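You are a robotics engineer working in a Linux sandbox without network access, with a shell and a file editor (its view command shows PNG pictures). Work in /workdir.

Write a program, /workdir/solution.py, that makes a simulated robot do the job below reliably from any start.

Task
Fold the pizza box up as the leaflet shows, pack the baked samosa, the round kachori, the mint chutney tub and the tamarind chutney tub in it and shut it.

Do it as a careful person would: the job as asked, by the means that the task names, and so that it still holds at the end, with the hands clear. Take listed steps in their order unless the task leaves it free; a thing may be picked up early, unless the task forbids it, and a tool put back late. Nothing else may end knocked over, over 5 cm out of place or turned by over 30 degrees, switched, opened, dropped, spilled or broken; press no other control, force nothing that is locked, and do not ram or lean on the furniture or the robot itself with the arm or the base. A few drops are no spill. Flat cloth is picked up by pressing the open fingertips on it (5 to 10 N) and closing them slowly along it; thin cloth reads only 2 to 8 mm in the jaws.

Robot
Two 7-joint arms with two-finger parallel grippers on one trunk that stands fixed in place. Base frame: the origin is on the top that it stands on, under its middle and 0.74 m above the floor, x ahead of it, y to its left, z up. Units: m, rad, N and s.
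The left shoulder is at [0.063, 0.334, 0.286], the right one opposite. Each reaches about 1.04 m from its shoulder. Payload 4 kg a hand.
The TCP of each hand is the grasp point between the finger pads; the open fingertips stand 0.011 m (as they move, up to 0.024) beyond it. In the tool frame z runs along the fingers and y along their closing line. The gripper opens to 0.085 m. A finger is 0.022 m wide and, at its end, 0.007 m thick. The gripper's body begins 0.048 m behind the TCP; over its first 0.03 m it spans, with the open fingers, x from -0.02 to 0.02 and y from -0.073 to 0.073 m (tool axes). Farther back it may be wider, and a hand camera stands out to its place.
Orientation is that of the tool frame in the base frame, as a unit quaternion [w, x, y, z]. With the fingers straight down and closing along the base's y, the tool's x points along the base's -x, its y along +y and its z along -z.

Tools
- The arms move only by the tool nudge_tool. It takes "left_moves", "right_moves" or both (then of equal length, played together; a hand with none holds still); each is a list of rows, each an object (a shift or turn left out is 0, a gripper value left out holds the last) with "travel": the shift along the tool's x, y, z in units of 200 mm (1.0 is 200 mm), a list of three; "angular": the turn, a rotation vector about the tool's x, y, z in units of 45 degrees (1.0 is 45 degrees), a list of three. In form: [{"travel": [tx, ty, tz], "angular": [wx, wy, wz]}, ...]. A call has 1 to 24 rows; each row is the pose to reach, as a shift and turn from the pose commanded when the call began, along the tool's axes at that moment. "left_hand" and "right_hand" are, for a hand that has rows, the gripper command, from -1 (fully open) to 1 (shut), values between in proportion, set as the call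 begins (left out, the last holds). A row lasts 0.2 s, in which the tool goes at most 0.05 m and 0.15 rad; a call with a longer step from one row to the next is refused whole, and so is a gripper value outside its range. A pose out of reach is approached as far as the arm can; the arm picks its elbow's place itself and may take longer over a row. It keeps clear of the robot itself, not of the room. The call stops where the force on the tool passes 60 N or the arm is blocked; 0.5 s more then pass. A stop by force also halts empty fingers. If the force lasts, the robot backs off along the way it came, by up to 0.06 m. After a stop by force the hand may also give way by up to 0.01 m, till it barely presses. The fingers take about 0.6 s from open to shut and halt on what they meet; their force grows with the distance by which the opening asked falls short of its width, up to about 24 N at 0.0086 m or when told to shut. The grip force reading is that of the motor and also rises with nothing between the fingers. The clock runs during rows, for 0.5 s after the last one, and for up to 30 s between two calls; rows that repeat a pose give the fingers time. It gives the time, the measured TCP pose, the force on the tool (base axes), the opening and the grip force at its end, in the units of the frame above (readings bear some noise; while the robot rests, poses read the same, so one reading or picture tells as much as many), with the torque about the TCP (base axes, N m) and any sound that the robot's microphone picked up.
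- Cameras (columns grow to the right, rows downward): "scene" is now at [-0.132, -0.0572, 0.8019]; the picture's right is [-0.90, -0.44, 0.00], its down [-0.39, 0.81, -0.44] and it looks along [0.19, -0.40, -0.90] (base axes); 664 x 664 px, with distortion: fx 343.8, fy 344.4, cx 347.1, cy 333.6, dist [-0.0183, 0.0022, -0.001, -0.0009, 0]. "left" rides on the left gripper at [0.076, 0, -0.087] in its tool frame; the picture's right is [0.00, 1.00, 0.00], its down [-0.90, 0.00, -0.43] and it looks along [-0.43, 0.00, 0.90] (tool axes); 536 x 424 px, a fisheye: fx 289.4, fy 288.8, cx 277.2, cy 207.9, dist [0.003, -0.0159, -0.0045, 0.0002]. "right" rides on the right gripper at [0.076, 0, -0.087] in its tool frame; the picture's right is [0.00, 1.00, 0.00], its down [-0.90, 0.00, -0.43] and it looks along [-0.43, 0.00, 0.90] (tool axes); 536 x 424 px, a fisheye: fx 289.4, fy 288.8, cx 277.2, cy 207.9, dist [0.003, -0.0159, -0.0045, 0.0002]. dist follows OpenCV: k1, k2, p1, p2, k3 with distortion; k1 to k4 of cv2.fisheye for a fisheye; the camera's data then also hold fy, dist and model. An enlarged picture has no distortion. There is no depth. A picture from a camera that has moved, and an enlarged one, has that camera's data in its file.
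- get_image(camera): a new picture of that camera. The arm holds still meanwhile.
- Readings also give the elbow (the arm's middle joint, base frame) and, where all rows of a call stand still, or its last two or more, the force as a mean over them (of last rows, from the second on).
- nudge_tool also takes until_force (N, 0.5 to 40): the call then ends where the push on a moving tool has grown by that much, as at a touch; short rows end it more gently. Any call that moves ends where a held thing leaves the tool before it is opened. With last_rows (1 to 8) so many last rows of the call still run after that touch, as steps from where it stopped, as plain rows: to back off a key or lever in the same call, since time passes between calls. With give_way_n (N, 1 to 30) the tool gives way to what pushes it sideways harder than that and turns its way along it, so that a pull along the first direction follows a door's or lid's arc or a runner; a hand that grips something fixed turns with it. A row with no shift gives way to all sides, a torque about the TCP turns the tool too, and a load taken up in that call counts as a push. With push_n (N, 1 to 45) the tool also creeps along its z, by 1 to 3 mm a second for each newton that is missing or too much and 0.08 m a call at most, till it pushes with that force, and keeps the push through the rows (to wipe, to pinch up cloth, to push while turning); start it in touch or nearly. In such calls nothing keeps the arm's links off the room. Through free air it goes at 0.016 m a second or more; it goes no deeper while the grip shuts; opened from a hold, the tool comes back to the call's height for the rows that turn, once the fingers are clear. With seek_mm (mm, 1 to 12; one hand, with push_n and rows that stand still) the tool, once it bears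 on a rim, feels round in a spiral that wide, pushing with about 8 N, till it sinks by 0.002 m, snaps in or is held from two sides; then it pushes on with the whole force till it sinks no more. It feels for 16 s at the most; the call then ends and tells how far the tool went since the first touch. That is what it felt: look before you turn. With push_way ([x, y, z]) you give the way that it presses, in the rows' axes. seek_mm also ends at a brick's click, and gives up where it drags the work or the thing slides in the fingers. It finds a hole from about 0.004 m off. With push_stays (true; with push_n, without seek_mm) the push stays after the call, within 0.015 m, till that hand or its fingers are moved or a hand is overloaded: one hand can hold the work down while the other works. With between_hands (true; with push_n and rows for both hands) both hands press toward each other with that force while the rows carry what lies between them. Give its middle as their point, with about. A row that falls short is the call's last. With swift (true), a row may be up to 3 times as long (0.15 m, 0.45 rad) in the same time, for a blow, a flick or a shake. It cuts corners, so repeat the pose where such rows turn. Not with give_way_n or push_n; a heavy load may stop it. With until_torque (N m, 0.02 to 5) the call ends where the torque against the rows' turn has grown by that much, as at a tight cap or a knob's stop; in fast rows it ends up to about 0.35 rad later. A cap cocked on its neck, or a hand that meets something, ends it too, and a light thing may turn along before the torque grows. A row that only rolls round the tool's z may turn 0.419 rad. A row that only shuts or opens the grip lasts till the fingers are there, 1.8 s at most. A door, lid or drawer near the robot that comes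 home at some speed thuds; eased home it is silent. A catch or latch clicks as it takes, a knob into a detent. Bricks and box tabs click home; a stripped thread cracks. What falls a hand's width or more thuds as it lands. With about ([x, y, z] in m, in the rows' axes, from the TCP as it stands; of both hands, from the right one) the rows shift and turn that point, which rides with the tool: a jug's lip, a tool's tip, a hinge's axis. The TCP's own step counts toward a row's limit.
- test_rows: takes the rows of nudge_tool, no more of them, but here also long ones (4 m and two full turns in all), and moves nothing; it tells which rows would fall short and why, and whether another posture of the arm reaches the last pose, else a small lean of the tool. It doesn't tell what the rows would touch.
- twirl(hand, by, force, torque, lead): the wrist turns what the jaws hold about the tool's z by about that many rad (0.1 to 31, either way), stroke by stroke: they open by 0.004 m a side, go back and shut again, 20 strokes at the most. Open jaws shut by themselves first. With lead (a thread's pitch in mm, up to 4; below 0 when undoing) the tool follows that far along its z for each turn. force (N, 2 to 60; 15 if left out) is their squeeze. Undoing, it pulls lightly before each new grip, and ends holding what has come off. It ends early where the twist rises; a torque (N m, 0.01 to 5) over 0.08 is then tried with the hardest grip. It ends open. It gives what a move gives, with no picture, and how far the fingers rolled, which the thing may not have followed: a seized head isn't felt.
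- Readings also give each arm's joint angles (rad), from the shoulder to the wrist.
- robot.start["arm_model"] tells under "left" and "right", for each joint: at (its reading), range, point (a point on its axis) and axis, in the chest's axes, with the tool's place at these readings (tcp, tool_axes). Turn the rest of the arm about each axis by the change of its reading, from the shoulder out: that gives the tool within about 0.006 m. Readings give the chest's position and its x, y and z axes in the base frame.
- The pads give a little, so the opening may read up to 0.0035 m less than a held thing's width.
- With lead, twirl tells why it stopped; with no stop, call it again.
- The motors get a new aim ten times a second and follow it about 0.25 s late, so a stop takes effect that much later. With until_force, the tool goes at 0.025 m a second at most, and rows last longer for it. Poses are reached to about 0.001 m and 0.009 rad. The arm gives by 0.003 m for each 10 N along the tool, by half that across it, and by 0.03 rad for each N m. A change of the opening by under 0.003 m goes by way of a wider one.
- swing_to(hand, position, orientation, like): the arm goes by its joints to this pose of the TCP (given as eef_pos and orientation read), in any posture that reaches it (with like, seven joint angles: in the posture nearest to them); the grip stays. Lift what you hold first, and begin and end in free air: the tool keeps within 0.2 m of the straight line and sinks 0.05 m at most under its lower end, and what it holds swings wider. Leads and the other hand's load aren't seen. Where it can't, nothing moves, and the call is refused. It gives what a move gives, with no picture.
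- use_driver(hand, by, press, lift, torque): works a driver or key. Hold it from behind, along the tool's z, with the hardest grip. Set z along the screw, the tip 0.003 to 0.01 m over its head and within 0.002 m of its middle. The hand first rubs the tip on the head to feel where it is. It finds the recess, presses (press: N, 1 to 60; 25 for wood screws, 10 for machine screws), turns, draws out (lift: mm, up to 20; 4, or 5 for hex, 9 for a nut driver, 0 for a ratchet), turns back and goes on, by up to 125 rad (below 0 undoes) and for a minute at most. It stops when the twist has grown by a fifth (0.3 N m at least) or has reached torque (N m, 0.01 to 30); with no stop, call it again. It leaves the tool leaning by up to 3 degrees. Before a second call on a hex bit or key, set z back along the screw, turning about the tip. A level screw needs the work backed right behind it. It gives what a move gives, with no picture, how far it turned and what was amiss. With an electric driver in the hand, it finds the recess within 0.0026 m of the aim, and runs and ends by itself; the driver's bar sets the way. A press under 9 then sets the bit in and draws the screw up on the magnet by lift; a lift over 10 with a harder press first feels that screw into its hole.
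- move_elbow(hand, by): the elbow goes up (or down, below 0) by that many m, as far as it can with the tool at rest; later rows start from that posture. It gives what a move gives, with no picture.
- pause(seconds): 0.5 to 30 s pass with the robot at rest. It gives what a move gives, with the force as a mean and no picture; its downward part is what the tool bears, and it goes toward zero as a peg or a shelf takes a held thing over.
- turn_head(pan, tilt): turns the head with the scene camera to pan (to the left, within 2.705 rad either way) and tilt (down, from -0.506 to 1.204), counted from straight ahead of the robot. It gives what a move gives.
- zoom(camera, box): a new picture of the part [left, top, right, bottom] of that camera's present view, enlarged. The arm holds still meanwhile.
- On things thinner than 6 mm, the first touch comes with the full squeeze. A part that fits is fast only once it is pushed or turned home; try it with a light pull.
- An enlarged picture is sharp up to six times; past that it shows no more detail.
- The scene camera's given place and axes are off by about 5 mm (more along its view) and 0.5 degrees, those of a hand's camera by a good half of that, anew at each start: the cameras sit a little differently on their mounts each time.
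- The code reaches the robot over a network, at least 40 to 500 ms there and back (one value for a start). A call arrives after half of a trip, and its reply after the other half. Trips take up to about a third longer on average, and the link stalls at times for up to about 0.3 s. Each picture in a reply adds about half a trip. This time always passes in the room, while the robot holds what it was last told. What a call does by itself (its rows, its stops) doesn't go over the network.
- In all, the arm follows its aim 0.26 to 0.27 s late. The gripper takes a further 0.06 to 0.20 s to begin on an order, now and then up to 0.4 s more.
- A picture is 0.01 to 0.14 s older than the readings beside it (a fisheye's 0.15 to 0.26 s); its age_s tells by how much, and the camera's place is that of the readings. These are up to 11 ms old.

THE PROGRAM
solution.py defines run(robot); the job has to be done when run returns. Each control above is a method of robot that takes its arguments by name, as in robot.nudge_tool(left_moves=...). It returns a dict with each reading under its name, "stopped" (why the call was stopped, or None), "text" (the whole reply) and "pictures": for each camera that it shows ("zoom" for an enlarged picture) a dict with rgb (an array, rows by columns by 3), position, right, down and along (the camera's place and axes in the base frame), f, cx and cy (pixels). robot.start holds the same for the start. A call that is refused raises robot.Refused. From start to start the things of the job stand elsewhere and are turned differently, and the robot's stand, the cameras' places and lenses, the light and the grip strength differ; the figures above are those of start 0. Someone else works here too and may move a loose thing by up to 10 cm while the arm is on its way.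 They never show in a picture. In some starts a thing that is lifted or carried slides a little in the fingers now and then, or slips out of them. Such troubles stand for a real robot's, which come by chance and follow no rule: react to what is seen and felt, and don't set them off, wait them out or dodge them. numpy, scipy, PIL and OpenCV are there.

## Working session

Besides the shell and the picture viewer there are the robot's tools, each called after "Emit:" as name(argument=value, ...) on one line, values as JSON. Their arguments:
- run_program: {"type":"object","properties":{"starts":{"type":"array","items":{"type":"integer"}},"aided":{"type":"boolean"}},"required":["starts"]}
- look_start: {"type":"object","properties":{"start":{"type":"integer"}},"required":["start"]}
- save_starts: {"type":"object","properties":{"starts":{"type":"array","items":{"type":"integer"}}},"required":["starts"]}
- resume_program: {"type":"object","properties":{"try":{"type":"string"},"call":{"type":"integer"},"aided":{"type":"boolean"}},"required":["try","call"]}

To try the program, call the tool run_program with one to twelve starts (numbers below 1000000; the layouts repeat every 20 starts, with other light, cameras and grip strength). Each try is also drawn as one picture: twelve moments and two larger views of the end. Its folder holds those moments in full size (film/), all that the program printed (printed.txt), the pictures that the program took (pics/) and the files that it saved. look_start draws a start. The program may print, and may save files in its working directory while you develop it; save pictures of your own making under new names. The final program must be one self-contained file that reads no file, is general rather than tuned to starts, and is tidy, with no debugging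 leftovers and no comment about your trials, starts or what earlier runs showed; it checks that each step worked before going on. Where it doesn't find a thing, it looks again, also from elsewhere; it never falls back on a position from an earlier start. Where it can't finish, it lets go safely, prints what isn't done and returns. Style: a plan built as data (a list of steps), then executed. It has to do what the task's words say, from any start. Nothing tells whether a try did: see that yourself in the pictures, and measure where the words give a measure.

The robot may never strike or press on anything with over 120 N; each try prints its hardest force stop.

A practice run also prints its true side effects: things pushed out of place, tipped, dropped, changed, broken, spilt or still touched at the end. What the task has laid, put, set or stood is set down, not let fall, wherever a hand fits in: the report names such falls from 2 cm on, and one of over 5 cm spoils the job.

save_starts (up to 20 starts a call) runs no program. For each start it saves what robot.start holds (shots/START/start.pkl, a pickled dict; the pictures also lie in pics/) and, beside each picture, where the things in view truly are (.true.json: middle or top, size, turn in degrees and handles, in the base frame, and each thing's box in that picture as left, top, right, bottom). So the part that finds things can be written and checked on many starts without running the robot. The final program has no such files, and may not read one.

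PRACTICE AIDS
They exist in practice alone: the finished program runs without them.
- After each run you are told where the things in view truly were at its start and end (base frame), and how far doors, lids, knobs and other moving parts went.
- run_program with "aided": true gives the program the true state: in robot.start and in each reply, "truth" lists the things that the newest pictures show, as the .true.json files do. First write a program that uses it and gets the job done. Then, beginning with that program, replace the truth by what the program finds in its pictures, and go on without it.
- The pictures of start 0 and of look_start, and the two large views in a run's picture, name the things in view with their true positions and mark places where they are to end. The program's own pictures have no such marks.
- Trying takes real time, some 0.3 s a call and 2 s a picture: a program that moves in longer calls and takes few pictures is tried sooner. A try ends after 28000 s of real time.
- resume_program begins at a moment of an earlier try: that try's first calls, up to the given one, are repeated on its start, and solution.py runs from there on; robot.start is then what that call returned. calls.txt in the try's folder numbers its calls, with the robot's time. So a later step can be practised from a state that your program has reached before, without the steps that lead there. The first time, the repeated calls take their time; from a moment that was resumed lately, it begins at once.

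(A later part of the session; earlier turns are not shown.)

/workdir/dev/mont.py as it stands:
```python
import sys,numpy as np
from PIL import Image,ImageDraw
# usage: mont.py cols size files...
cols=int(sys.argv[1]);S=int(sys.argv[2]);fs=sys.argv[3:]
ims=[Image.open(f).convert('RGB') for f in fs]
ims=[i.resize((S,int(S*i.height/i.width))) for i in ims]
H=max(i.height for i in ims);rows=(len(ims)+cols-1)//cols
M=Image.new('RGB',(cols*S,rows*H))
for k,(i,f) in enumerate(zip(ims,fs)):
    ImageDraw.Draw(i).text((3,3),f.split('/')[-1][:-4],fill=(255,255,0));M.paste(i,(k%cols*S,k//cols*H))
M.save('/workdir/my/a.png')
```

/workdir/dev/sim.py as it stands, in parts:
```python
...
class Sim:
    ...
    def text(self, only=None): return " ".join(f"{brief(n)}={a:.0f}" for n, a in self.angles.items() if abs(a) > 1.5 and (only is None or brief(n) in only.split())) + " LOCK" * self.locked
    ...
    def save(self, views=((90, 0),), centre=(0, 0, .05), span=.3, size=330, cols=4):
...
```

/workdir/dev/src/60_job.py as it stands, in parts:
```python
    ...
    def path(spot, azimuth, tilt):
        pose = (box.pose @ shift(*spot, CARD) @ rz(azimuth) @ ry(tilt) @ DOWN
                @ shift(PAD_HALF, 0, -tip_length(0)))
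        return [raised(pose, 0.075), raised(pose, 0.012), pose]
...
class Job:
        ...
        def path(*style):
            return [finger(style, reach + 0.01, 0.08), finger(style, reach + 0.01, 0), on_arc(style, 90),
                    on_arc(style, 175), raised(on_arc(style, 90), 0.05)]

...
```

```bash
cd /workdir; ls runs/036_start3 runs/036_start3/film runs/036_start3/pics; grep -n "" runs/036_start3/printed.txt | sed -n 1,200p | cut -c1-260
```

```text
runs/036_start3:
calls.txt
film
film.png
log.txt
pics
printed.txt
shots.pkl
solution.py

runs/036_start3/film:
00_0s.png
01_20s.png
02_47s.png
03_91s.png
04_120s.png
05_156s.png
06_200s.png
07_254s.png
08_316s.png
09_439s.png
10_548s.png
11_659s.png

runs/036_start3/pics:
000_left.json
000_left.png
000_right.json
000_right.png
000_scene.json
000_scene.png
001_scene.json
001_scene.png
002_left.json
002_left.png
003_right.json
003_right.png
008_left.json
008_left.png
015_left.json
015_left.png
018_left.json
018_left.png
020_left.json
020_left.png
022_left.json
022_left.png
036_right.json
036_right.png
039_right.json
039_right.png
041_right.json
041_right.png
045_right.json
045_right.png
048_right.json
048_right.png
055_left.json
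055_left.png
070_right.json
070_right.png
073_right.json
073_right.png
075_right.json
075_right.png
079_right.json
079_right.png
082_right.json
082_right.png
086_left.json
086_left.png
094_left.json
094_left.png
096_left.json
096_left.png
107_left.json
107_left.png
110_left.json
110_left.png
115_left.json
115_left.png
125_left.json
125_left.png
128_left.json
128_left.png
131_left.json
131_left.png
143_right.json
143_right.png
145_right.json
145_right.png
148_left.json
148_left.png
160_right.json
160_right.png
162_right.json
162_right.png
167_left.json
167_left.png
175_right.json
175_right.png
178_right.json
178_right.png
180_right.json
180_right.png
183_right.json
183_right.png
185_right.json
185_right.png
187_right.json
187_right.png
189_right.json
189_right.png
196_right.json
196_right.png
198_right.json
198_right.png
202_left.json
202_left.png
210_left.json
210_left.png
213_right.json
213_right.png
222_left.json
222_left.png
224_left.json
224_left.png
226_left.json
226_left.png
229_left.json
229_left.png
231_left.json
231_left.png
233_left.json
233_left.png
236_right.json
236_right.png
245_right.json
245_right.png
249_right.json
249_right.png
251_right.json
251_right.png
253_right.json
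253_right.png
261_right.json
261_right.png
263_right.json
263_right.png
266_right.json
266_right.png
276_right.json
276_right.png
279_right.json
279_right.png
281_right.json
281_right.png
283_right.json
283_right.png
290_right.json
290_right.png
292_right.json
292_right.png
296_right.json
296_right.png
307_left.json
307_left.png
310_left.json
310_left.png
312_left.json
312_left.png
314_left.json
314_left.png
316_left.json
316_left.png
318_left.json
318_left.png
323_right.json
323_right.png
328_right.json
328_right.png
331_right.json
331_right.png
334_right.json
334_right.png
336_right.json
336_right.png
345_right.json
345_right.png
348_right.json
348_right.png
351_right.json
351_right.png
354_right.json
354_right.png
363_right.json
363_right.png
368_right.json
368_right.png
371_right.json
371_right.png
373_right.json
373_right.png
379_left.json
379_left.png
384_right.json
384_right.png
389_right.json
389_right.png
392_left.json
392_left.png
394_right.json
394_right.png
397_left.json
397_left.png
400_left.json
400_left.png
403_left.json
403_left.png
412_left.json
412_left.png
414_left.json
414_left.png
418_left.json
418_left.png
419_right.json
419_right.png
1:-- drag
2:27s pressed:  | off [ 0. -0.] 0.0 tilt 0 F [-0.9  1.7  8.2] H -1.1 w 0.0 
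3:30s dragged:  | off [101.4306 -16.9659] 8.0 tilt 0 F [-1.9  1.5  7.7] H -0.3 w 0.0 
4:32s off:  | off [-54.3568   3.2161] 8.0 tilt 0 F [-0.5  0.   0.6] H -0.5 w 0.0 
5:-- fold_side right side
6:  test_rows says no
7:  team ('right', (0, 0, 0, 1)) holder [-0.033 -0.007  0.009] [-0.53  0.33  0.78] cpu 3.0
8:58s caught: rs=6 | off [-0.0698 -0.9976] -0.0 tilt 0 F [15.5  0.6 -0.4] H 40.4 w 0.0002 0.0501 0.0128 -0.0045 
9:61s scrubbed: rs=12 | off [-0.0698 -0.9976] -0.0 tilt 0 F [0.5 0.4 0. ] H 41.7 w 0.0002 
10:64s lifted: rs=68 | off [-0.0698 -0.9976] -0.0 tilt 0 F [ 4.1  0.9 -1. ] H 40.1 w 0.0002 
11:74s pressed: rs=160 rfe=-76 rbe=-76 | off [-1.0673 -0.9278] -0.0 tilt 0 F [10.4 -1.8 10.1] H 40.9 w 0.0002 
12:78s released: rs=94 rfe=-42 rbe=-42 | off [-1.0673 -0.9278] -0.0 tilt 0 F [ 0.8  0.1 -0.4] H 41.0 w 0.0002 
13:-- fold_side left side
14:  test_rows says no
15:  team ('right', (-0.03, 24, 0, 1)) holder [ 0.032 -0.006  0.007] [0.38 0.25 0.89] cpu 1.7
16:116s caught: rs=94 rfe=-42 rbe=-42 | off [ 2.8532 -2.2044] -0.0 tilt 0 F [-18.9   5.4   6. ] H 41.9 w 0.0002 0.0481 0.0074 -0.0045 
17:120s scrubbed: rs=94 rfe=-42 rbe=-42 ls=8 | off [ 3.781  -3.2717] -0.0 tilt 0 F [-0.5  1.   8.9] H 39.5 w 0.0002 
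18:122s lifted: rs=94 rfe=-42 rbe=-42 ls=61 | off [ 3.781  -3.2717] -0.0 tilt 0 F [-7.7  0.8  3.1] H 39.9 w 0.0002 
19:132s pressed: rs=94 rfe=-42 rbe=-42 ls=160 lfe=-76 lbe=-70 | off [ 4.7786 -3.3415] -0.0 tilt 0 F [-13.7   1.6  15.7] H 38.8 w 0.0002 
20:136s released: rs=94 rfe=-42 rbe=-42 ls=95 lfe=-43 lbe=-40 | off [ 4.7786 -3.3415] -0.0 tilt 0 F [0.2 0.3 0.1] H 41.2 w 0.0002 
21:-- carry_box
22:149s carried: rs=90 rfe=-42 rbe=-42 ls=94 lfe=-43 lbe=-39 | off [ 2. -1.] 0.0 tilt 0 F [-0.5  0.8 -1.1] H -0.8 w 0.04 
23:-- fold_ear right back ear
24:  team ('left', ((30, 0), 1)) holder [ 0.045 -0.05   0.005] [-0.14 -0.22  0.97] cpu 0.8
25:174s swept: rs=87 rfe=-42 rbe=158 ls=94 lfe=-43 lbe=-39 | off [0. 0.] 0.0 tilt 0 F [ 0.3 -0.7  0.7] H 40.2 w 0.0 
26:178s released: rs=87 rfe=-42 rbe=81 ls=94 lfe=-43 lbe=-39 | off [0. 0.] 0.0 tilt 0 F [-0.1 -0.5  0.1] H 39.2 w 0.0 
27:-- fold_ear left back ear
28:  test_rows says no
29:  team ('left', ((10, 0), 1)) holder [ 0.045 -0.049  0.005] [-0.14 -0.22  0.97] cpu 0.4
30:208s swept: rs=87 rfe=-42 rbe=81 ls=84 lfe=-43 lbe=161 | off [1. 0.] 0.0 tilt 0 F [ 0.6 -0.1  1.4] H 40.5 w 0.0 
31:212s released: rs=87 rfe=-42 rbe=81 ls=84 lfe=-43 lbe=85 | off [1. 0.] 0.0 tilt 0 F [ 1.  -0.6  0.4] H 39.9 w 0.0 
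32:-- fold_ear left front ear
33:  team ('right', ((30, 10), -1)) holder [-0.008  0.024  0.005] [0.2  0.15 0.97] cpu 1.3
34:242s swept: rs=87 rfe=-42 rbe=81 ls=85 lfe=159 lbe=85 | off [ 0. -1.] 0.0 tilt 0 F [-0.5  0.3 -0.3] H 40.0 w 0.0002 
35:246s released: rs=87 rfe=-42 rbe=81 ls=85 lfe=81 lbe=85 | off [ 0. -1.] 0.0 tilt 0 F [-0.3 -0.6  1. ] H 41.6 w 0.0002 
36:-- fold_ear right front ear
37:  team ('right', ((20, 0), 1)) holder [0.011 0.058 0.005] [-0.26  0.02  0.96] cpu 0.5
38:272s swept: rs=85 rfe=157 rbe=81 ls=85 lfe=81 lbe=85 | off [ 0. -1.] 0.0 tilt 0 F [-0.7  0.3  0.3] H 40.0 w 0.0002 
39:276s released: rs=84 rfe=81 rbe=81 ls=85 lfe=81 lbe=85 | off [ 0. -1.] 0.0 tilt 0 F [-0.1 -0.6  0.7] H 40.3 w 0.0002 
40:-- roll_front
41:  team ('right', (0, 0, 0, 1)) holder [0.04  0.04  0.009] [-0.01  0.62  0.78] cpu 0.4
42:297s caught: rs=84 rfe=81 rbe=81 ls=85 lfe=81 lbe=85 | off [ 1. -2.] 0.0 tilt 0 F [ -4.4 -17.3   4.4] H 37.3 w 0.0002 0.1083 0.0093 -0.002 
43:300s scrubbed: wt=6 iw=3 rs=84 rfe=81 rbe=81 ls=85 lfe=81 lbe=85 | off [ 1. -2.] 0.0 tilt 0 F [-0.4  0.   1.7] H 36.9 w 0.0002 
44:303s lifted: fw=54 wt=17 iw=11 rs=84 rfe=83 rbe=81 ls=84 lfe=83 lbe=85 | off [ 1. -2.] 0.0 tilt 0 F [ 0.2 -3.1 -0.3] H 36.8 w 0.0002 
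45:308s floor: fw=89 wt=96 iw=64 rs=90 rfe=90 rbe=81 ls=90 lfe=90 lbe=85 | off [ 2. -4.] 0.0 tilt 0 F [ 2.4 13.9  8.4] H 35.1 w 0.0002 
46:311s in: fw=89 wt=94 iw=67 rs=90 rfe=90 rbe=77 ls=90 lfe=90 lbe=85 | off [  2. -18.] 3.0 tilt 0 F [ 5.8 23.3 -1.8] H 27.8 w 0.0002 
47:312s back: fw=50 wt=53 iw=35 rs=90 rfe=87 rbe=76 ls=90 lfe=87 lbe=85 | off [  3. -17.] 3.0 tilt 0 F [ 0.1  0.3 -0.7] H 30.5 w 0.0002 
48:314s on top: fw=50 wt=53 iw=35 rs=90 rfe=87 rbe=76 ls=90 lfe=87 lbe=85 | off [  3. -16.] 3.0 tilt 0 F [-1.5 -0.4  0.6] H 31.5 w 0.0002 
49:320s pressed: fw=47 wt=53 iw=35 rs=90 rfe=87 rbe=76 ls=90 lfe=87 lbe=85 | off [  3. -15.] 3.0 tilt 0 F [-0.6  0.1  0.2] H 32.2 w 0.0002 [-0.0008 -0.092   0.0116] 
50:322s released: fw=47 wt=53 iw=35 rs=90 rfe=87 rbe=76 ls=90 lfe=87 lbe=85 | off [  3. -15.] 3.0 tilt 0 F [ 0.1  0.1 -0.7] H 31.7 w 0.0002 
51:-- carry_box
52:340s carried: fw=47 wt=53 iw=35 rs=90 rfe=87 rbe=76 ls=90 lfe=87 lbe=85 | off [-4. -3.] 0.0 tilt 0 F [ 0.4  0.6 -0.2] H -1.1 w 0.04 
53:-- raise_lid
54:  team ('left', (0.04, 12, 1, 35)) holder [ 0.045 -0.029  0.005] [-0.14 -0.22  0.97] cpu 0.6
55:366s caught: fw=47 wt=53 iw=35 rs=90 rfe=87 rbe=76 ls=90 lfe=87 lbe=85 | off [0. 0.] 0.0 tilt 0 F [ 1.  12.8 11.8] H 38.4 w 0.0 0.2257 0.0063 -0.0045 
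56:368s scrubbed: fw=47 wt=53 iw=35 l=32 f=6 rs=90 rfe=87 rbe=76 ls=90 lfe=87 lbe=85 | off [0. 0.] 0.0 tilt 0 F [-3.4  9.5  5.3] H 37.7 w 0.0 
57:371s off: fw=47 wt=53 iw=35 l=32 rs=90 rfe=87 rbe=76 ls=90 lfe=87 lbe=85 | off [0. 0.] 0.0 tilt 0 F [0.4 0.6 0.3] H 38.2 w 0.0 
58:374s lifting: fw=47 wt=53 iw=35 l=36 f=2 rs=85 rfe=83 rbe=79 ls=90 lfe=87 lbe=85 | off [0. 0.] 0.0 tilt 0 F [-0.7  0.3 -0.8] H 38.7 w 0.0 
59:377s up: fw=47 wt=53 iw=35 l=37 f=2 rs=84 rfe=81 rbe=88 ls=89 lfe=86 lbe=85 | off [0. 0.] 0.0 tilt 0 F [0.3 0.6 0.5] H 38.4 w 0.0 
60:381s released: fw=47 wt=53 iw=35 bw=27 l=37 rs=84 rfe=81 rbe=81 ls=89 lfe=86 lbe=85 | off [0. 0.] 0.0 tilt 0 F [0.3 0.6 0.1] H 37.4 w 0.0 
61:-- fold_on_lid right wing
62:resync right [ 0.002   0.004  -0.0032]
63:  team ('right', (-0.01, 0, 0, 1)) holder [-0.008  0.209  0.081] [-0.74 -0.37  0.56] cpu 0.5
64:398s rocked: fw=47 wt=53 iw=35 bw=20 l=6 rs=84 rfe=81 rbe=80 ls=89 lfe=86 lbe=85 | off [ 0.     -6.2473] 0.0 tilt 25 F [-0.2  0.   0. ] H 40.4 w 0.0002 
65:402s caught: fw=47 wt=53 iw=35 bw=20 l=6 rs=84 rfe=81 rbe=80 rw=4 ls=89 lfe=86 lbe=85 | off [ 0.     -6.2473] 0.0 tilt 25 F [16.1 -1.6 -0.8] H 41.6 w 0.0002 0.0406 0.0099 -0.0045 
66:406s scrubbed: fw=47 wt=53 iw=35 bw=20 l=5 rs=84 rfe=81 rbe=80 rw=12 ls=89 lfe=86 lbe=85 | off [ 0.     -6.2473] 0.0 tilt 25 F [ 0.   0.5 -0.6] H 40.3 w 0.0002 
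67:408s lifted: fw=47 wt=53 iw=35 bw=20 l=5 rs=84 rfe=81 rbe=80 rw=67 ls=89 lfe=86 lbe=85 | off [ 0.     -6.2473] 0.0 tilt 25 F [ 3.7 -2.  -2.1] H 41.7 w 0.0002 
68:417s crushed: fw=47 wt=53 iw=35 bw=20 l=5 rs=84 rfe=81 rbe=80 rw=172 ls=89 lfe=86 lbe=85 | off [ 0.     -6.2473] 0.0 tilt 25 F [-3.2 -1.2 14.4] H 40.6 w 0.0002 
69:420s released: fw=47 wt=53 iw=35 bw=20 l=5 rs=84 rfe=81 rbe=80 rw=101 ls=89 lfe=86 lbe=85 | off [ 0.     -6.2473] 0.0 tilt 25 F [-0.1  1.  -0.5] H 40.2 w 0.0002 
70:425s unrocked: fw=47 wt=53 iw=35 bw=19 l=9 rs=84 rfe=81 rbe=80 rw=101 ls=89 lfe=86 lbe=85 | off [0. 0.] 0.0 tilt 0 
71:-- fold_on_lid left wing
72:resync right [-0.0031 -0.0049  0.0029]
73:  team ('right', (0.01, 0, 0, 1)) holder [0.007 0.219 0.06 ] [ 0.73 -0.26  0.64] cpu 0.6
74:445s rocked: fw=47 wt=53 iw=35 bw=18 l=4 rs=84 rfe=81 rbe=80 rw=100 ls=89 lfe=86 lbe=85 | off [0.     0.4077] 0.0 tilt 23 F [-1.1 -0.2 -0.4] H 39.8 w 0.0002 
75:449s caught: fw=47 wt=53 iw=35 bw=18 l=4 rs=84 rfe=81 rbe=80 rw=100 ls=89 lfe=86 lbe=85 | off [0.     0.4077] 0.0 tilt 23 F [-22.4   4.2  10.2] H 39.8 w 0.0002 0.0431 0.01 -0.0039 
76:452s scrubbed: fw=47 wt=53 iw=35 bw=18 l=4 rs=84 rfe=81 rbe=80 rw=100 ls=89 lfe=86 lbe=85 lw=6 | off [3.     0.4077] 1.0 tilt 23 F [-0.6  0.   5.9] H 39.1 w 0.0002 
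77:454s lifted: fw=47 wt=53 iw=35 bw=18 l=4 rs=84 rfe=81 rbe=80 rw=100 ls=89 lfe=86 lbe=85 lw=63 | off [4.     0.4077] 1.0 tilt 23 F [-7.4  1.8  2.7] H 38.6 w 0.0002 
78:463s crushed: fw=47 wt=53 iw=35 bw=18 l=4 rs=84 rfe=81 rbe=80 rw=100 ls=89 lfe=86 lbe=85 lw=172 | off [4.     0.4077] 1.0 tilt 23 F [-4.2 -0.6 12.8] H 39.6 w 0.0002 
79:466s released: fw=47 wt=53 iw=35 bw=18 l=4 rs=84 rfe=81 rbe=80 rw=100 ls=89 lfe=86 lbe=85 lw=101 | off [4.     0.4077] 1.0 tilt 23 F [-0.2  0.  -0.2] H 38.7 w 0.0002 
80:475s unrocked: fw=47 wt=53 iw=35 bw=18 l=8 rs=84 rfe=81 rbe=80 rw=100 ls=89 lfe=86 lbe=85 lw=101 | off [0. 0.] -0.0 tilt 0 
81:-- fold_on_lid flap
82:  team ('left', (0.0, 0, 0, 1)) holder [-0.021  0.223  0.058] [ 0.63 -0.61  0.49] cpu 0.9
83:498s rocked: fw=47 wt=53 iw=35 bw=18 l=4 rs=84 rfe=81 rbe=80 rw=100 ls=89 lfe=86 lbe=85 lw=101 | off [-0.8602  1.5596] 0.0 tilt 22 F [-0.  -0.9  0. ] H 38.9 w 0.0 
84:502s caught: fw=47 wt=53 iw=35 bw=18 l=4 rs=84 rfe=81 rbe=80 rw=100 ls=89 lfe=86 lbe=85 lw=101 | off [-0.8602  1.5596] 0.0 tilt 22 F [-1.  18.2 11.1] H 39.1 w 0.0 0.0437 0.01 -0.002 
85:505s scrubbed: fw=47 wt=53 iw=35 bw=18 l=4 f=5 rs=84 rfe=81 rbe=80 rw=100 ls=89 lfe=86 lbe=85 lw=101 | off [-0.8602  1.5596] 0.0 tilt 22 F [0.8 0.5 0.2] H 39.0 w 0.0 
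86:507s lifted: fw=47 wt=53 iw=35 bw=18 l=4 f=69 rs=84 rfe=81 rbe=80 rw=100 ls=89 lfe=86 lbe=85 lw=101 | off [-0.8602  1.5596] 0.0 tilt 22 F [0.6 3.9 1.6] H 39.3 w 0.0 
87:509s crushed: fw=47 wt=53 iw=35 bw=18 l=4 f=110 rs=84 rfe=81 rbe=80 rw=100 ls=89 lfe=86 lbe=85 lw=101 | off [-0.8602  1.5596] 0.0 tilt 22 F [-1.5  2.5  1.8] H 38.2 w 0.0 
88:511s released: fw=47 wt=53 iw=35 bw=18 l=4 f=54 rs=84 rfe=81 rbe=80 rw=100 ls=89 lfe=86 lbe=85 lw=101 | off [-0.8602  1.5596] 0.0 tilt 22 F [ 0.3 -0.9 -0.4] H 38.8 w 0.0 
89:520s unrocked: fw=47 wt=53 iw=35 bw=18 l=7 f=54 rs=84 rfe=81 rbe=80 rw=100 ls=89 lfe=86 lbe=85 lw=101 | off [0. 0.] 0.0 tilt 0 
90:-- move_item baked samosa
91:531s lifted: fw=47 wt=53 iw=35 bw=18 l=7 f=54 rs=84 rfe=81 rbe=80 rw=100 ls=89 lfe=86 lbe=85 lw=101 | off [0. 0.] 0.0 tilt 0 F [-0.4 -0.2  0. ] H -0.6 w 0.0507 0.0513 
92:536s down: fw=47 wt=53 iw=34 bw=18 l=7 f=54 rs=84 rfe=81 rbe=80 rw=100 ls=89 lfe=86 lbe=85 lw=101 | off [0. 0.] 0.0 tilt 0 F [ 0.5 -1.1 16.1] H -0.7 w 0.0514 
93:540s placed: fw=47 wt=53 iw=34 bw=18 l=7 f=54 rs=84 rfe=81 rbe=80 rw=100 ls=89 lfe=86 lbe=85 lw=101 | off [0. 0.] 0.0 tilt 0 F [ 0.5  0.4 -0.3] H 1.2 w 0.0658 [-0.035  0.031  0.016] 
94:-- move_item round kachori
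95:resync left [-0.0001  0.0036 -0.006 ]
96:resync right [0.0054 0.0005 0.0029]
97:559s lifted: fw=47 wt=53 iw=34 bw=18 l=7 f=54 rs=84 rfe=81 rbe=80 rw=100 ls=89 lfe=86 lbe=85 lw=101 | off [0. 0.] 0.0 tilt 0 F [-0.5 -0.2 -1.1] H -0.2 w 0.0519 0.0519 
98:565s down: fw=47 wt=53 iw=34 bw=18 l=7 f=54 rs=84 rfe=81 rbe=80 rw=100 ls=89 lfe=86 lbe=85 lw=101 | off [0. 0.] 0.0 tilt 0 F [ 0.  -0.1 -0.4] H 0.6 w 0.0519 
99:567s placed: fw=47 wt=53 iw=34 bw=18 l=7 f=54 rs=84 rfe=81 rbe=80 rw=100 ls=89 lfe=86 lbe=85 lw=101 | off [0. 0.] 0.0 tilt 0 F [ 0.5  0.1 -0.4] H 0.3 w 0.0664 [ 0.033 -0.035  0.017] 
100:resync right [-0.0018 -0.0014 -0.0045]
101:-- move_item mint chutney tub
102:resync left [ 0.0008 -0.0026  0.0048]
103:586s lifted: fw=47 wt=53 iw=34 bw=18 l=7 f=54 rs=84 rfe=81 rbe=80 rw=100 ls=89 lfe=86 lbe=85 lw=101 | off [0. 0.] 0.0 tilt 0 F [-0.6  0.4 -0.1] H -0.2 w 0.0477 0.0477 
104:resync right [-0.0008  0.0011  0.006 ]
105:595s down: fw=47 wt=53 iw=34 bw=18 l=7 f=54 rs=84 rfe=81 rbe=80 rw=100 ls=89 lfe=86 lbe=85 lw=101 | off [0. 0.] 0.0 tilt 0 F [-1.4 -1.2 16.6] H 0.6 w 0.0477 
106:598s placed: fw=47 wt=53 iw=34 bw=18 l=7 f=54 rs=84 rfe=81 rbe=80 rw=100 ls=89 lfe=86 lbe=85 lw=101 | off [0. 0.] 0.0 tilt 0 F [ 1.  -0.5  0.5] H -0.3 w 0.0617 [0.036 0.036 0.019] 
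107:-- move_item tamarind chutney tub
108:608s lifted: fw=47 wt=53 iw=34 bw=18 l=7 f=54 rs=84 rfe=81 rbe=80 rw=100 ls=89 lfe=86 lbe=85 lw=101 | off [0. 0.] 0.0 tilt 0 F [ 0.6 -0.2  0. ] H 0.5 w 0.0476 0.0476 
109:no way to the box
110:-- shut
111:  shut left (0, 0, 1) (0, -20, 1)
112:626s upright: fw=6 wt=76 iw=47 bw=16 l=7 f=54 rs=89 rfe=81 rbe=80 rw=100 ls=89 lfe=81 lbe=85 lw=101 | off [ 2. 36.] -1.0 tilt 0 F [-0.3 -0.8  2.6] H 0.5 w 0.0 
113:630s down: fw=19 wt=53 iw=35 bw=17 l=7 f=54 rs=89 rfe=81 rbe=80 rw=100 ls=89 lfe=81 lbe=85 lw=101 | off [ 2. 36.] -1.0 tilt 0 F [-0.6  1.1  0.8] H -0.8 w 0.0 
114:632s tucked: fw=33 wt=69 iw=42 bw=17 l=7 f=54 rs=88 rfe=82 rbe=80 rw=100 ls=88 lfe=82 lbe=85 lw=101 | off [ 1. 36.] -1.0 tilt 0 F [-0.2 -1.1 -0.3] H -0.4 w 0.0 
115:634s 166: fw=30 wt=66 iw=42 bw=17 l=7 f=54 rs=88 rfe=81 rbe=80 rw=100 ls=88 lfe=81 lbe=85 lw=101 | off [ 1. 36.] -1.0 tilt 0 F [ 0.5  0.5 -0.5] H 0.9 w 0.0 
116:636s 171: fw=30 wt=63 iw=40 bw=17 l=7 f=54 rs=88 rfe=81 rbe=80 rw=100 ls=88 lfe=81 lbe=85 lw=101 | off [ 1. 36.] -1.0 tilt 0 F [ 0.   0.  -0.4] H 0.7 w 0.0 
117:638s 176: fw=30 wt=60 iw=38 bw=17 l=7 f=54 rs=88 rfe=81 rbe=80 rw=100 ls=88 lfe=81 lbe=85 lw=101 | off [ 1. 36.] -1.0 tilt 0 F [ 0.  -0.3 -1.2] H 0.8 w 0.0 
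118:648s pressed: fw=30 wt=53 iw=35 bw=17 l=7 f=54 rs=88 rfe=81 rbe=80 rw=100 ls=88 lfe=81 lbe=85 lw=101 | off [ 1. 36.] -1.0 tilt 0 F [-0.1 -0.3 -0.1] H -1.1 w 0.0 
119:650s shut: fw=30 wt=53 iw=35 bw=17 l=7 f=54 rs=88 rfe=81 rbe=80 rw=100 ls=88 lfe=81 lbe=85 lw=101 | off [ 1. 36.] -1.0 tilt 0 F [ 0.2  0.2 -0.7] H -0.1 w 0.0 
120:resync left [ 0.0048 -0.0011 -0.0055]
121:659s end: fw=30 wt=53 iw=35 bw=17 l=7 f=54 rs=88 rfe=81 rbe=80 rw=100 ls=88 lfe=81 lbe=85 lw=101 | off [0. 0.] 0.0 tilt 0 F [-0.2 -0.1  0.2] H -0.2 w 0.0 
```

```bash
cd /workdir; P=runs/036_start3/pics; python3 dev/mont.py 4 400 $P/213_right.png $P/222_left.png $P/224_left.png $P/226_left.png $P/229_left.png $P/231_left.png $P/233_left.png $P/236_right.png; awk '$1>355 && $1<400' runs/036_start3/log.txt | cut -c1-220 | head -40
```

```text
355.6 rt3.4 nudge r n7  tip [ 44.8 -29.1   5. ] F [-2.1  2.2 35.3] O [0.1 0.8 0.9] w 0.0002 q [-0.42  0.6  -0.12  2.35 -0.94  0.23  2.3 ] 
356.4 rt1.6 nudge r n1  tip [ 44.8 -29.2   5. ] F [-1.6  1.4 38.7] O [ 0.5  0.2 -0.3] w 0.0002 q [-0.44  0.6  -0.13  2.36 -0.95  0.22  2.31] 
362.6 rt12.3 nudge l n24  tip [-48.2 394.5  81.9] F [-1.   0.1  0.6] O [-1.8  1.  38.5] w 0.0 q [ 0.83  0.5   0.16  1.98 -0.27  0.85 -2.05] 
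364.6 rt4.5 nudge l n7  tip [-47.2 394.2   0.7] F [-0.6 -0.5  0.9] O [-2.2 -0.3 38.3] w 0.0 q [ 0.78  0.68  0.11  2.03 -0.35  0.62 -1.96] 
366.0 rt3.7 nudge l n4  tip [-47.3 384.7   0.6] F [ 1.  12.8 11.8] O [-2.5  0.8 38.4] w 0.0 q [ 0.82  0.69  0.13  2.   -0.35  0.65 -2.  ] 
367.9 rt5.1 nudge l n6  tip [-49.3 346.8 124.6] F [-3.4  9.5  5.3] O [-2.   0.  37.7] w 0.0 q [ 0.93  0.49  0.19  1.81 -0.26  1.03 -2.17] 
370.6 rt4.3 nudge l n9  tip [-47.5 411.7  24.6] F [0.4 0.6 0.3] O [-0.9 -0.6 38.2] w 0.0 q [-0.32  0.86 -0.68  2.35 -0.83  0.19 -0.99] 
374.0 rt7.3 nudge l n13  tip [-49.5 219.  219.6] F [-0.7  0.3 -0.8] O [-1.6  0.5 38.7] w 0.0 q [ 0.35  0.36 -0.46  1.92 -0.67  0.7  -1.91] 
376.9 rt6.0 nudge l n11  tip [-50.2  13.4 241.1] F [0.3 0.6 0.5] O [-1.3  0.4 38.4] w 0.0 q [ 0.83  0.64 -0.3   1.35 -0.42  0.76 -2.42] 
380.9 rt7.2 nudge l n16  tip [-48.2 339.  234.6] F [0.3 0.6 0.1] O [-1.5 -0.2 37.4] w 0.0 q [-0.01  0.2  -0.48  2.08 -0.72  0.9  -1.63] 
382.6 rt2.2 nudge r n5  tip [ 44.8 -30.4  81.5] F [0.4 0.6 0.3] O [ 0.1  0.9 -0.8] w 0.0002 q [-0.2   0.36  0.18  2.29 -0.65  0.55  1.99] 
385.7 rt3.7 nudge r n10  tip [ -1.1  59.6 304.3] F [ 0.7  0.  -0.2] O [ 1.2 -0.3 -0.4] w 0.0002 q [ 0.45 -0.06  0.2   1.85  0.02  1.35 -0.26] 
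390.9 rt4.3 nudge l n20  tip [ -5.  167.  121.9] F [-0.3 -0.1 -0.2] O [-0.2 -0.3  0.7] w 0.0 q [ 1.47  0.75 -0.04  1.7   1.08  0.99 -2.26] 
393.5 rt3.2 nudge l n10  tip [ -8.  234.2  10.4] F [-4.4  3.9 23.8] O [ 0.3 -0.5 -0.5] w 0.0 q [ 1.55  0.92  0.07  1.95  1.35  0.78 -2.75] 
394.4 rt1.7 nudge l n2  tip [ -8.2 234.2  10.3] F [-0.3  3.  36.4] O [-0.5 -0.1  0. ] w 0.0 q [ 1.56  0.93  0.08  1.95  1.36  0.79 -2.79] 
395.2 rt2.0 nudge l n1  tip [ -8.1 234.3  10.3] F [-0.8  1.4 41. ] O [-0.7 -0.5 -0.4] w 0.0 q [ 1.57  0.93  0.08  1.96  1.37  0.78 -2.8 ] 
397.3 rt3.0 nudge r n7  tip [152.4 232.9  78.3] F [ 0.4  0.3 -0.1] O [-1.1  1.5 41.7] w 0.0002 q [ 0.6   0.66  0.14  1.63 -0.12  0.86 -0.41] 
398.1 rt1.1 nudge r n1  tip [150.  226.9  83.5] F [-0.2  0.   0. ] O [-0.3  1.2 40.4] w 0.0002 q [ 0.59  0.64  0.14  1.65 -0.11  0.86 -0.4 ] 
```

View /workdir/my/a.png

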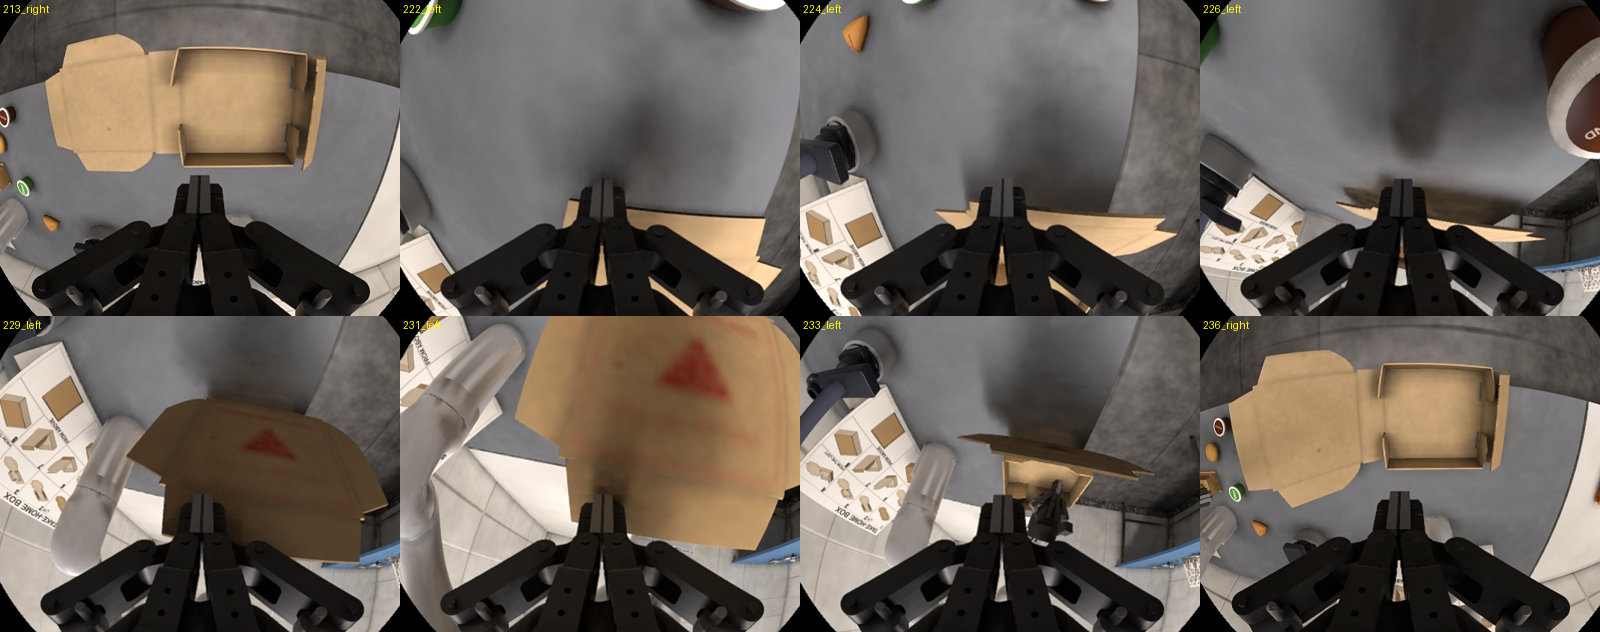

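```bash
cd /workdir; P=runs/036_start3/pics; ls $P/*.png | tail -22; python3 dev/mont.py 4 400 $P/379_left.png $P/384_right.png $P/389_right.png $P/392_left.png $P/394_right.png $P/397_left.png $P/400_left.png $P/403_left.png $P/412_left.png $P/414_left.png $P/418_left.png runs/036_start3/film/11_659s.png; awk '$1>612' runs/036_start3/log.txt | cut -c1-150 | head -50
```

```text
runs/036_start3/pics/334_right.png
runs/036_start3/pics/336_right.png
runs/036_start3/pics/345_right.png
runs/036_start3/pics/348_right.png
runs/036_start3/pics/351_right.png
runs/036_start3/pics/354_right.png
runs/036_start3/pics/363_right.png
runs/036_start3/pics/368_right.png
runs/036_start3/pics/371_right.png
runs/036_start3/pics/373_right.png
runs/036_start3/pics/379_left.png
runs/036_start3/pics/384_right.png
runs/036_start3/pics/389_right.png
runs/036_start3/pics/392_left.png
runs/036_start3/pics/394_right.png
runs/036_start3/pics/397_left.png
runs/036_start3/pics/400_left.png
runs/036_start3/pics/403_left.png
runs/036_start3/pics/412_left.png
runs/036_start3/pics/414_left.png
runs/036_start3/pics/418_left.png
runs/036_start3/pics/419_right.png
613.2 rt2.0 nudge l n3  tip [ 15.9 518.4 133.8] F [-1.1 -0.1  0.6] O [ 0.2 -1.4  0.3] w 0.0848 q [ 0.83  0.31  0.51  2.14 -0.21  0.75 -1.35] 
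614.0 rt1.2 nudge r n1  tip [  0.3  61.2 243.3] F [0.2 0.3 0.4] O [0.4 1.1 0.1] w 0.0 q [ 0.08  0.01 -0.16  1.98  0.    1.14 -0.23] 
617.8 rt5.6 nudge r n14  tip [  -0.3 -125.3  111. ] F [ 0.3 -0.1 -0.2] O [0.2 0.4 0.3] w 0.0 q [-0.46  0.42  0.31  2.06 -0.46  0.98 -0.5 ] 
619.4 rt3.4 nudge r n5  tip [  -1.9 -111.7   26. ] F [ 0.4 -0.7  2.7] O [-0.3  0.2 -0.7] w 0.0 q [-0.5   0.61  0.22  2.16 -0.62  0.71 -0.33] 
621.0 rt4.1 nudge l n5  tip [  2.5 323.5 162.6] F [ 0.2  0.6 -0.7] O [ 1.1 -1.3  1.7] w 0.0 q [ 1.24  0.46  0.54  1.73 -0.26  1.03 -2.18] 
626.1 rt12.7 nudge l n22  tip [  4.1  46.8 166.9] F [ 0.2 -0.4  0.5] O [-0.3 -0.8  2.6] w 0.0 q [ 1.24  1.03  0.46  0.57 -0.39  1.59 -2.57] 
627.8 rt3.0 nudge r n5  tip [   1.1 -184.4   83.4] F [ 0.4 -0.1  0.3] O [ 0.6  0.7 -0.8] w 0.0 q [-0.52  0.51  0.3   2.04 -0.49  0.93 -0.41] 
630.0 rt3.6 nudge l n8  tip [  2.7 -21.8  83.3] F [-0.6  1.1  0.8] O [ 1.3  0.1 -0.8] w 0.0 q [ 1.24  1.2   0.44  0.47 -0.41  1.52 -2.61] 
632.3 rt4.6 nudge r n8  tip [  -1.  -115.4   58.2] F [-0.2 -1.1 -0.3] O [-0.2  0.5 -0.4] w 0.0 q [-0.41  0.5   0.24  2.2  -0.59  0.76 -0.44] 
633.2 rt1.6 nudge r n1  tip [  -0.2 -120.4   58.8] F [-0.3 -1.3 -0.3] O [ 0.3 -0.8 -1.1] w 0.0 q [-0.42  0.51  0.24  2.19 -0.58  0.77 -0.44] 
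634.2 rt2.3 nudge l n2  tip [  4.  -23.8  72.3] F [ 0.5  0.5 -0.5] O [-0.5 -1.1  0.9] w 0.0 q [ 1.24  1.21  0.44  0.47 -0.41  1.51 -2.62] 
635.1 rt1.5 nudge r n1  tip [   0.9 -124.9   59.2] F [ 0.6 -0.1  0.6] O [ 1.3 -0.3  0.8] w 0.0 q [-0.43  0.51  0.24  2.18 -0.58  0.77 -0.43] 
636.1 rt2.3 nudge l n2  tip [  3.6 -25.5  63.2] F [ 0.   0.  -0.4] O [ 0.4 -1.1  0.7] w 0.0 q [ 1.24  1.23  0.44  0.47 -0.41  1.5  -2.62] 
637.0 rt2.0 nudge r n1  tip [   1.3 -130.5   58.3] F [-0.1 -0.4  0.5] O [-0.2  0.6  0.2] w 0.0 q [-0.44  0.52  0.25  2.17 -0.57  0.78 -0.43] 
638.0 rt1.6 nudge l n2  tip [  3.2 -26.5  54.8] F [ 0.  -0.3 -1.2] O [ 0.2 -0.4  0.8] w 0.0 q [ 1.24  1.23  0.44  0.48 -0.41  1.48 -2.62] 
639.7 rt3.2 nudge r n5  tip [  -0.4 -170.3  119.2] F [0.3 0.1 0.5] O [ 0.1 -0.6 -0.1] w 0.0 q [-0.47  0.41  0.32  2.04 -0.44  1.01 -0.49] 
640.7 rt1.7 nudge l n2  tip [  4.6 -26.7  48. ] F [-0.2 -0.1  0.2] O [0.  0.  0.6] w 0.0 q [ 1.24  1.24  0.44  0.48 -0.41  1.47 -2.61] 
641.5 rt2.4 nudge l n1  tip [  3.7 -27.4  43.3] F [ 0.6 -0.8  0.2] O [0.9 1.1 0.2] w 0.0 q [ 1.24  1.24  0.44  0.49 -0.41  1.45 -2.61] 
642.2 rt1.4 nudge l n1  tip [  3.6 -26.7  38.8] F [-0.5  0.1  0.1] O [ 0.5 -0.7  0.6] w 0.0 q [ 1.24  1.25  0.44  0.5  -0.41  1.44 -2.61] 
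643.1 rt1.2 nudge l n1  tip [  3.7 -28.   33.3] F [0.6 0.  0.5] O [ 0.4 -0.2  0.4] w 0.0 q [ 1.24  1.25  0.44  0.5  -0.41  1.44 -2.61] 
644.2 rt1.4 nudge l n1  tip [  3.8 -27.2  28.8] F [ 0.8 -0.1 -0.3] O [-0.4 -0.7  0.4] w 0.0 q [ 1.24  1.26  0.44  0.51 -0.41  1.42 -2.61] 
647.8 rt5.1 pause r n0  tip [  -0.3 -170.4  118.8] F [ 0.6 -0.4 -1.1] O [-0.1 -0.3 -0.1] w 0.0 q [-0.47  0.42  0.32  2.04 -0.44  1.01 -0.49] 
649.9 rt3.2 nudge l n7  tip [  4.2 -27.8 148.2] F [ 0.2  0.2 -0.7] O [-0.3 -0.4 -0.1] w 0.0 q [ 1.16  1.28  0.43  0.04 -0.42  1.83 -2.72] 
654.1 rt6.3 nudge l n17  tip [  3.9  15.4 194.9] F [-0.2 -0.3  0.6] O [-0.6  0.2  0.2] w 0.0 q [ 1.2   1.01  0.32  0.51 -0.27  1.65 -0.25] 
658.1 rt5.9 nudge l n17  tip [  4.7  59.1 240.5] F [0.4 0.1 0.4] O [-0.2 -0.2 -1. ] w 0.0 q [ 1.07  0.86 -0.07  0.68  0.05  1.61  2.04] 
658.9 rt1.4 nudge l n1  tip [ -1.7  59.9 246.8] F [ 0.   0.  -0.2] O [-0.2 -0.1  0.2] w 0.0 q [ 1.08  0.84 -0.07  0.69  0.05  1.62  2.04] 
```

View /workdir/my/a.png

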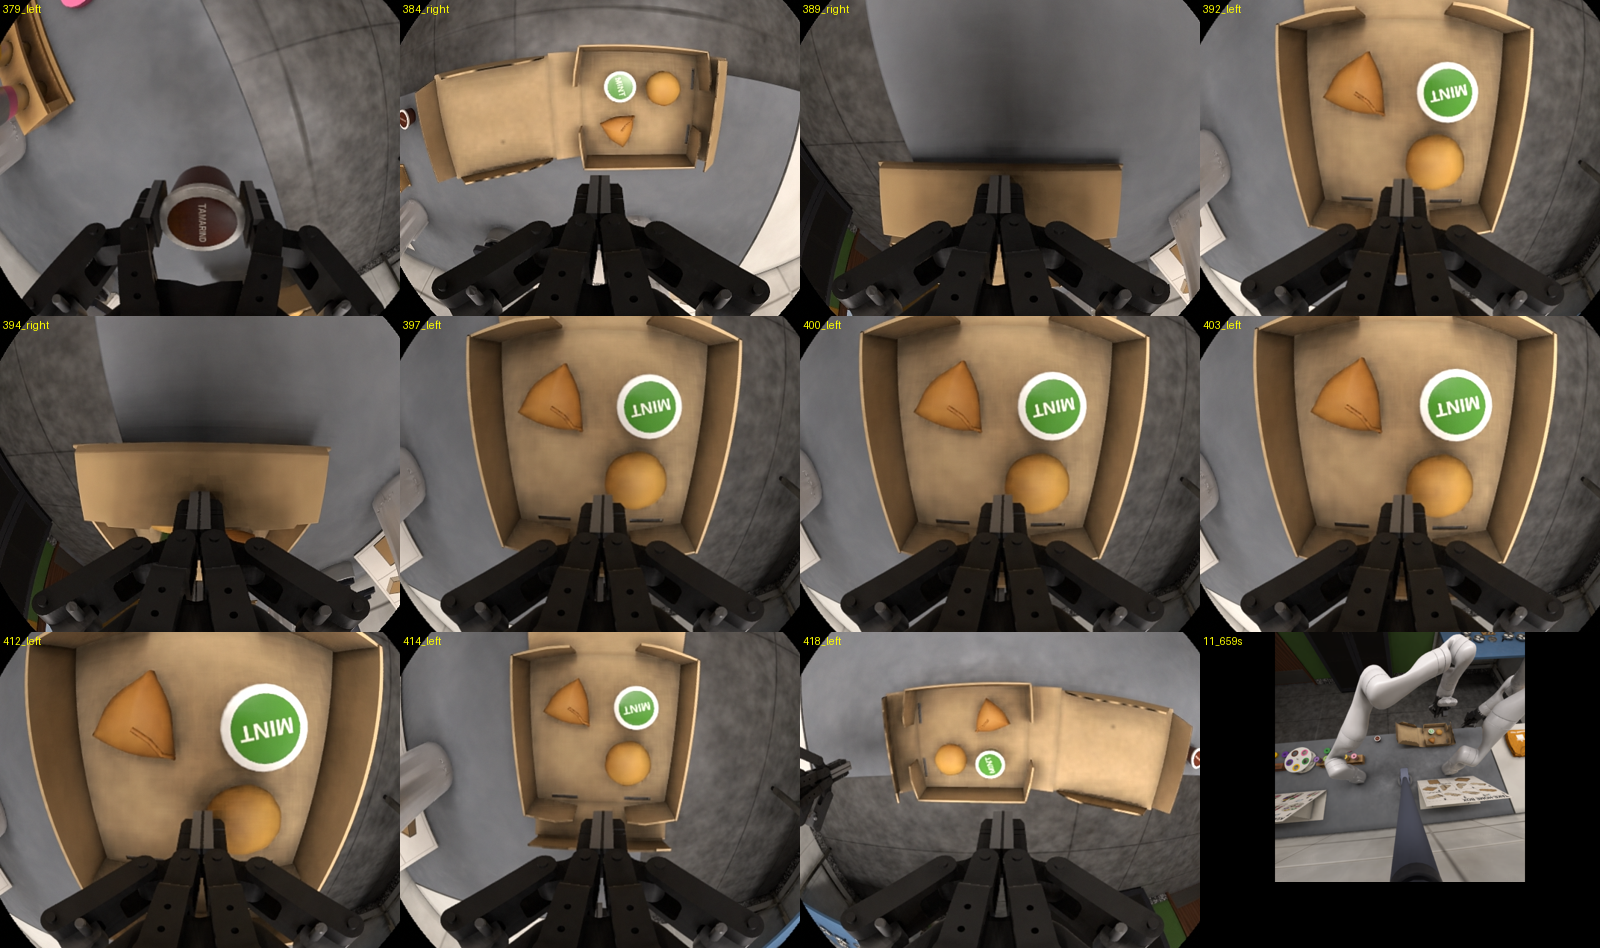

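```bash
cd /workdir; cat > dev/shots.py <<'E'
import pickle,sys,numpy as np
from PIL import Image,ImageDraw
def load(run): return pickle.load(open(f'/workdir/runs/{run}/shots.pkl','rb'))
def sheet(ims,cols,S,labels=None,out='/workdir/my/a.png'):
    ims=[Image.fromarray(np.asarray(i,np.uint8)).convert('RGB') for i in ims]
    ims=[i.resize((S,int(S*i.height/i.width))) for i in ims]
    rows=(len(ims)+cols-1)//cols;Hs=[max(i.height for i in ims[r*cols:(r+1)*cols]) for r in range(rows)]
    M=Image.new('RGB',(cols*S,sum(Hs)))
    for k,i in enumerate(ims):
        if labels: ImageDraw.Draw(i).text((3,3),str(labels[k]),fill=(255,255,0))
        M.paste(i,(k%cols*S,sum(Hs[:k//cols])))
    M.save(out)
E
python3 - <<'E'
import sys;sys.path.insert(0,'dev')
from shots import *
s=load('035_start0');print([(x['tag'],x['cam']) for x in s])
ims=[];L=[]
for st in (0,1,6,11):
    s=load(f'035_start{st}')
    for x in s:
        if x['tag']=='head': ims.append(x['pic']['rgb']);L.append(st)
sheet(ims,6,330,L)
E
awk '$1>296 && $1<313' runs/036_start3/log.txt | cut -c1-120
```

```text
[('head', 'scene'), ('head', 'scene'), ('head', 'scene'), ('survey', 'right'), ('survey', 'right'), ('survey', 'right'), ('survey', 'left'), ('survey', 'left'), ('survey', 'left')]
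297.0 rt2.9 nudge r n5  tip [   0.1 -216.3    0.1] F [ -4.4 -17.3   4.4] O [-3.4  5.5 37.3] w 0.0002 q [-0.09  0.6   0.4
300.3 rt7.0 nudge r n13  tip [  -2.4 -219.8    0.1] F [-0.4  0.   1.7] O [-2.3  5.9 36.9] w 0.0002 q [-0.14  0.61  0.4  
302.8 rt4.1 nudge r n9  tip [  -3.2 -148.4   91.5] F [ 0.2 -3.1 -0.3] O [-3.   5.2 36.8] w 0.0002 q [ 0.38  0.34  0.74  
306.3 rt5.3 nudge r n14  tip [ -2.3 -37.4  37.7] F [ 0.4 -0.2  2. ] O [-3.2  5.9 37.7] w 0.0002 q [ 0.61  0.48  0.57  2.
308.1 rt4.0 nudge r n6  tip [ -0.4 -64.3   8.8] F [ 2.4 13.9  8.4] O [-2.   2.6 35.1] w 0.0002 q [ 0.36  0.55  0.39  2.3
310.6 rt3.9 nudge r n9  tip [ -2.6 -82.9  23.7] F [ 4.6 23.6 -1.8] O [ -1.  -14.7  27.8] w 0.0002 q [ 0.31  0.5   0.44  
312.5 rt3.4 nudge r n6  tip [ -5.4 -51.   75.7] F [ 0.1  0.3 -0.7] O [ -2.4 -11.3  30.5] w 0.0002 q [ 0.62  0.37  0.7   
```

View /workdir/my/a.png

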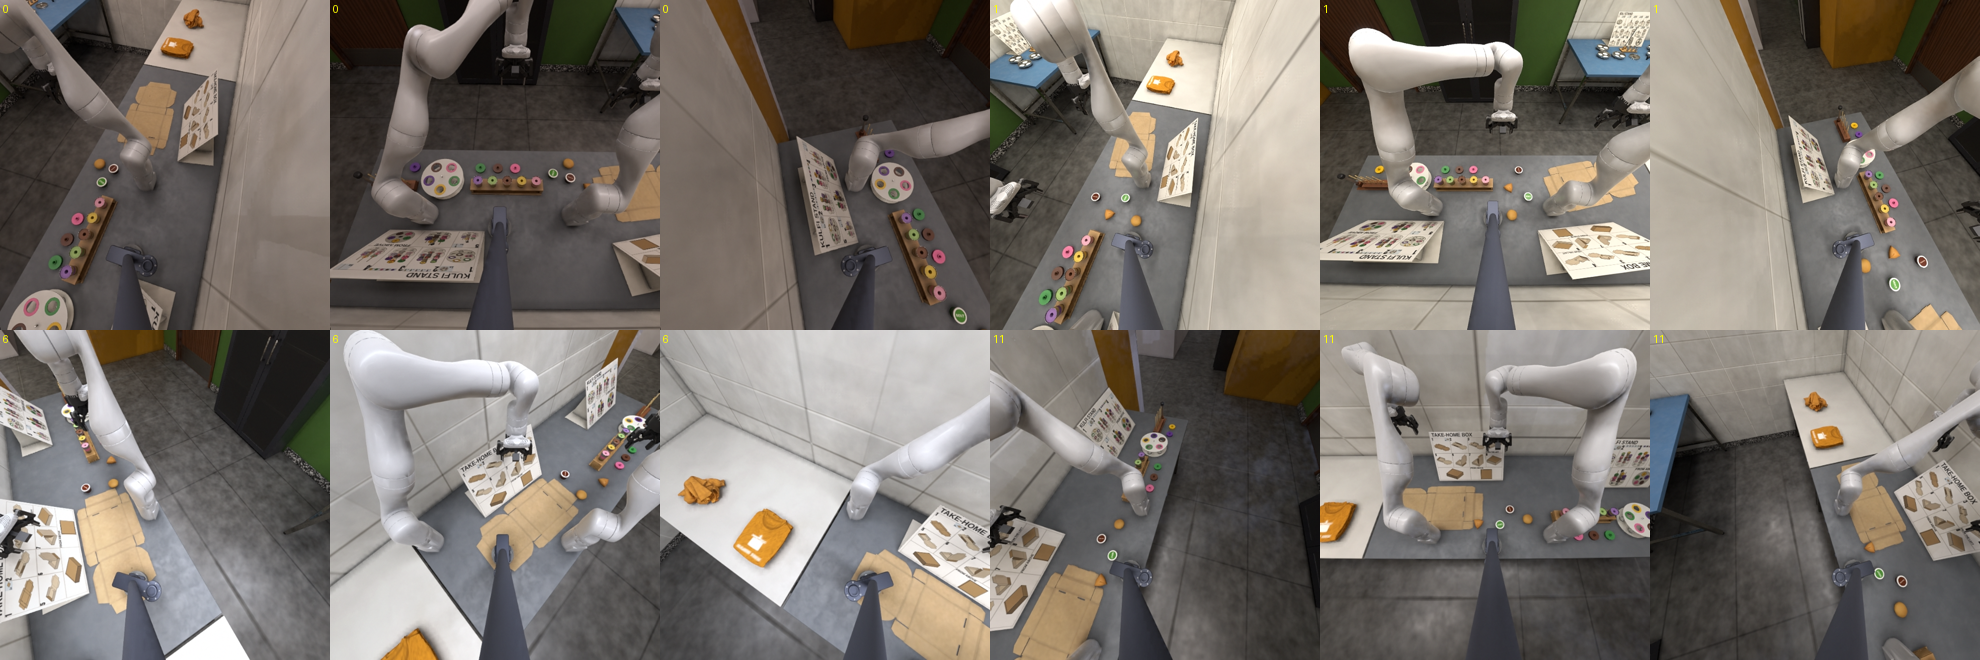

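```bash
cd /workdir; python3 - <<'E'
import sys;sys.path.insert(0,'dev')
from shots import *
ims=[];L=[]
for st in (0,1,2,6,11,18):
    s=load(f'035_start{st}')
    k=[x for x in s if x['tag']=='survey'][:6]
    for x in k: ims.append(x['pic']['rgb']);L.append(st)
    for i in range(6-len(k)): ims.append(np.zeros((424,536,3)));L.append('')
sheet(ims,6,330,L)
E
```

```text
(no output)
```

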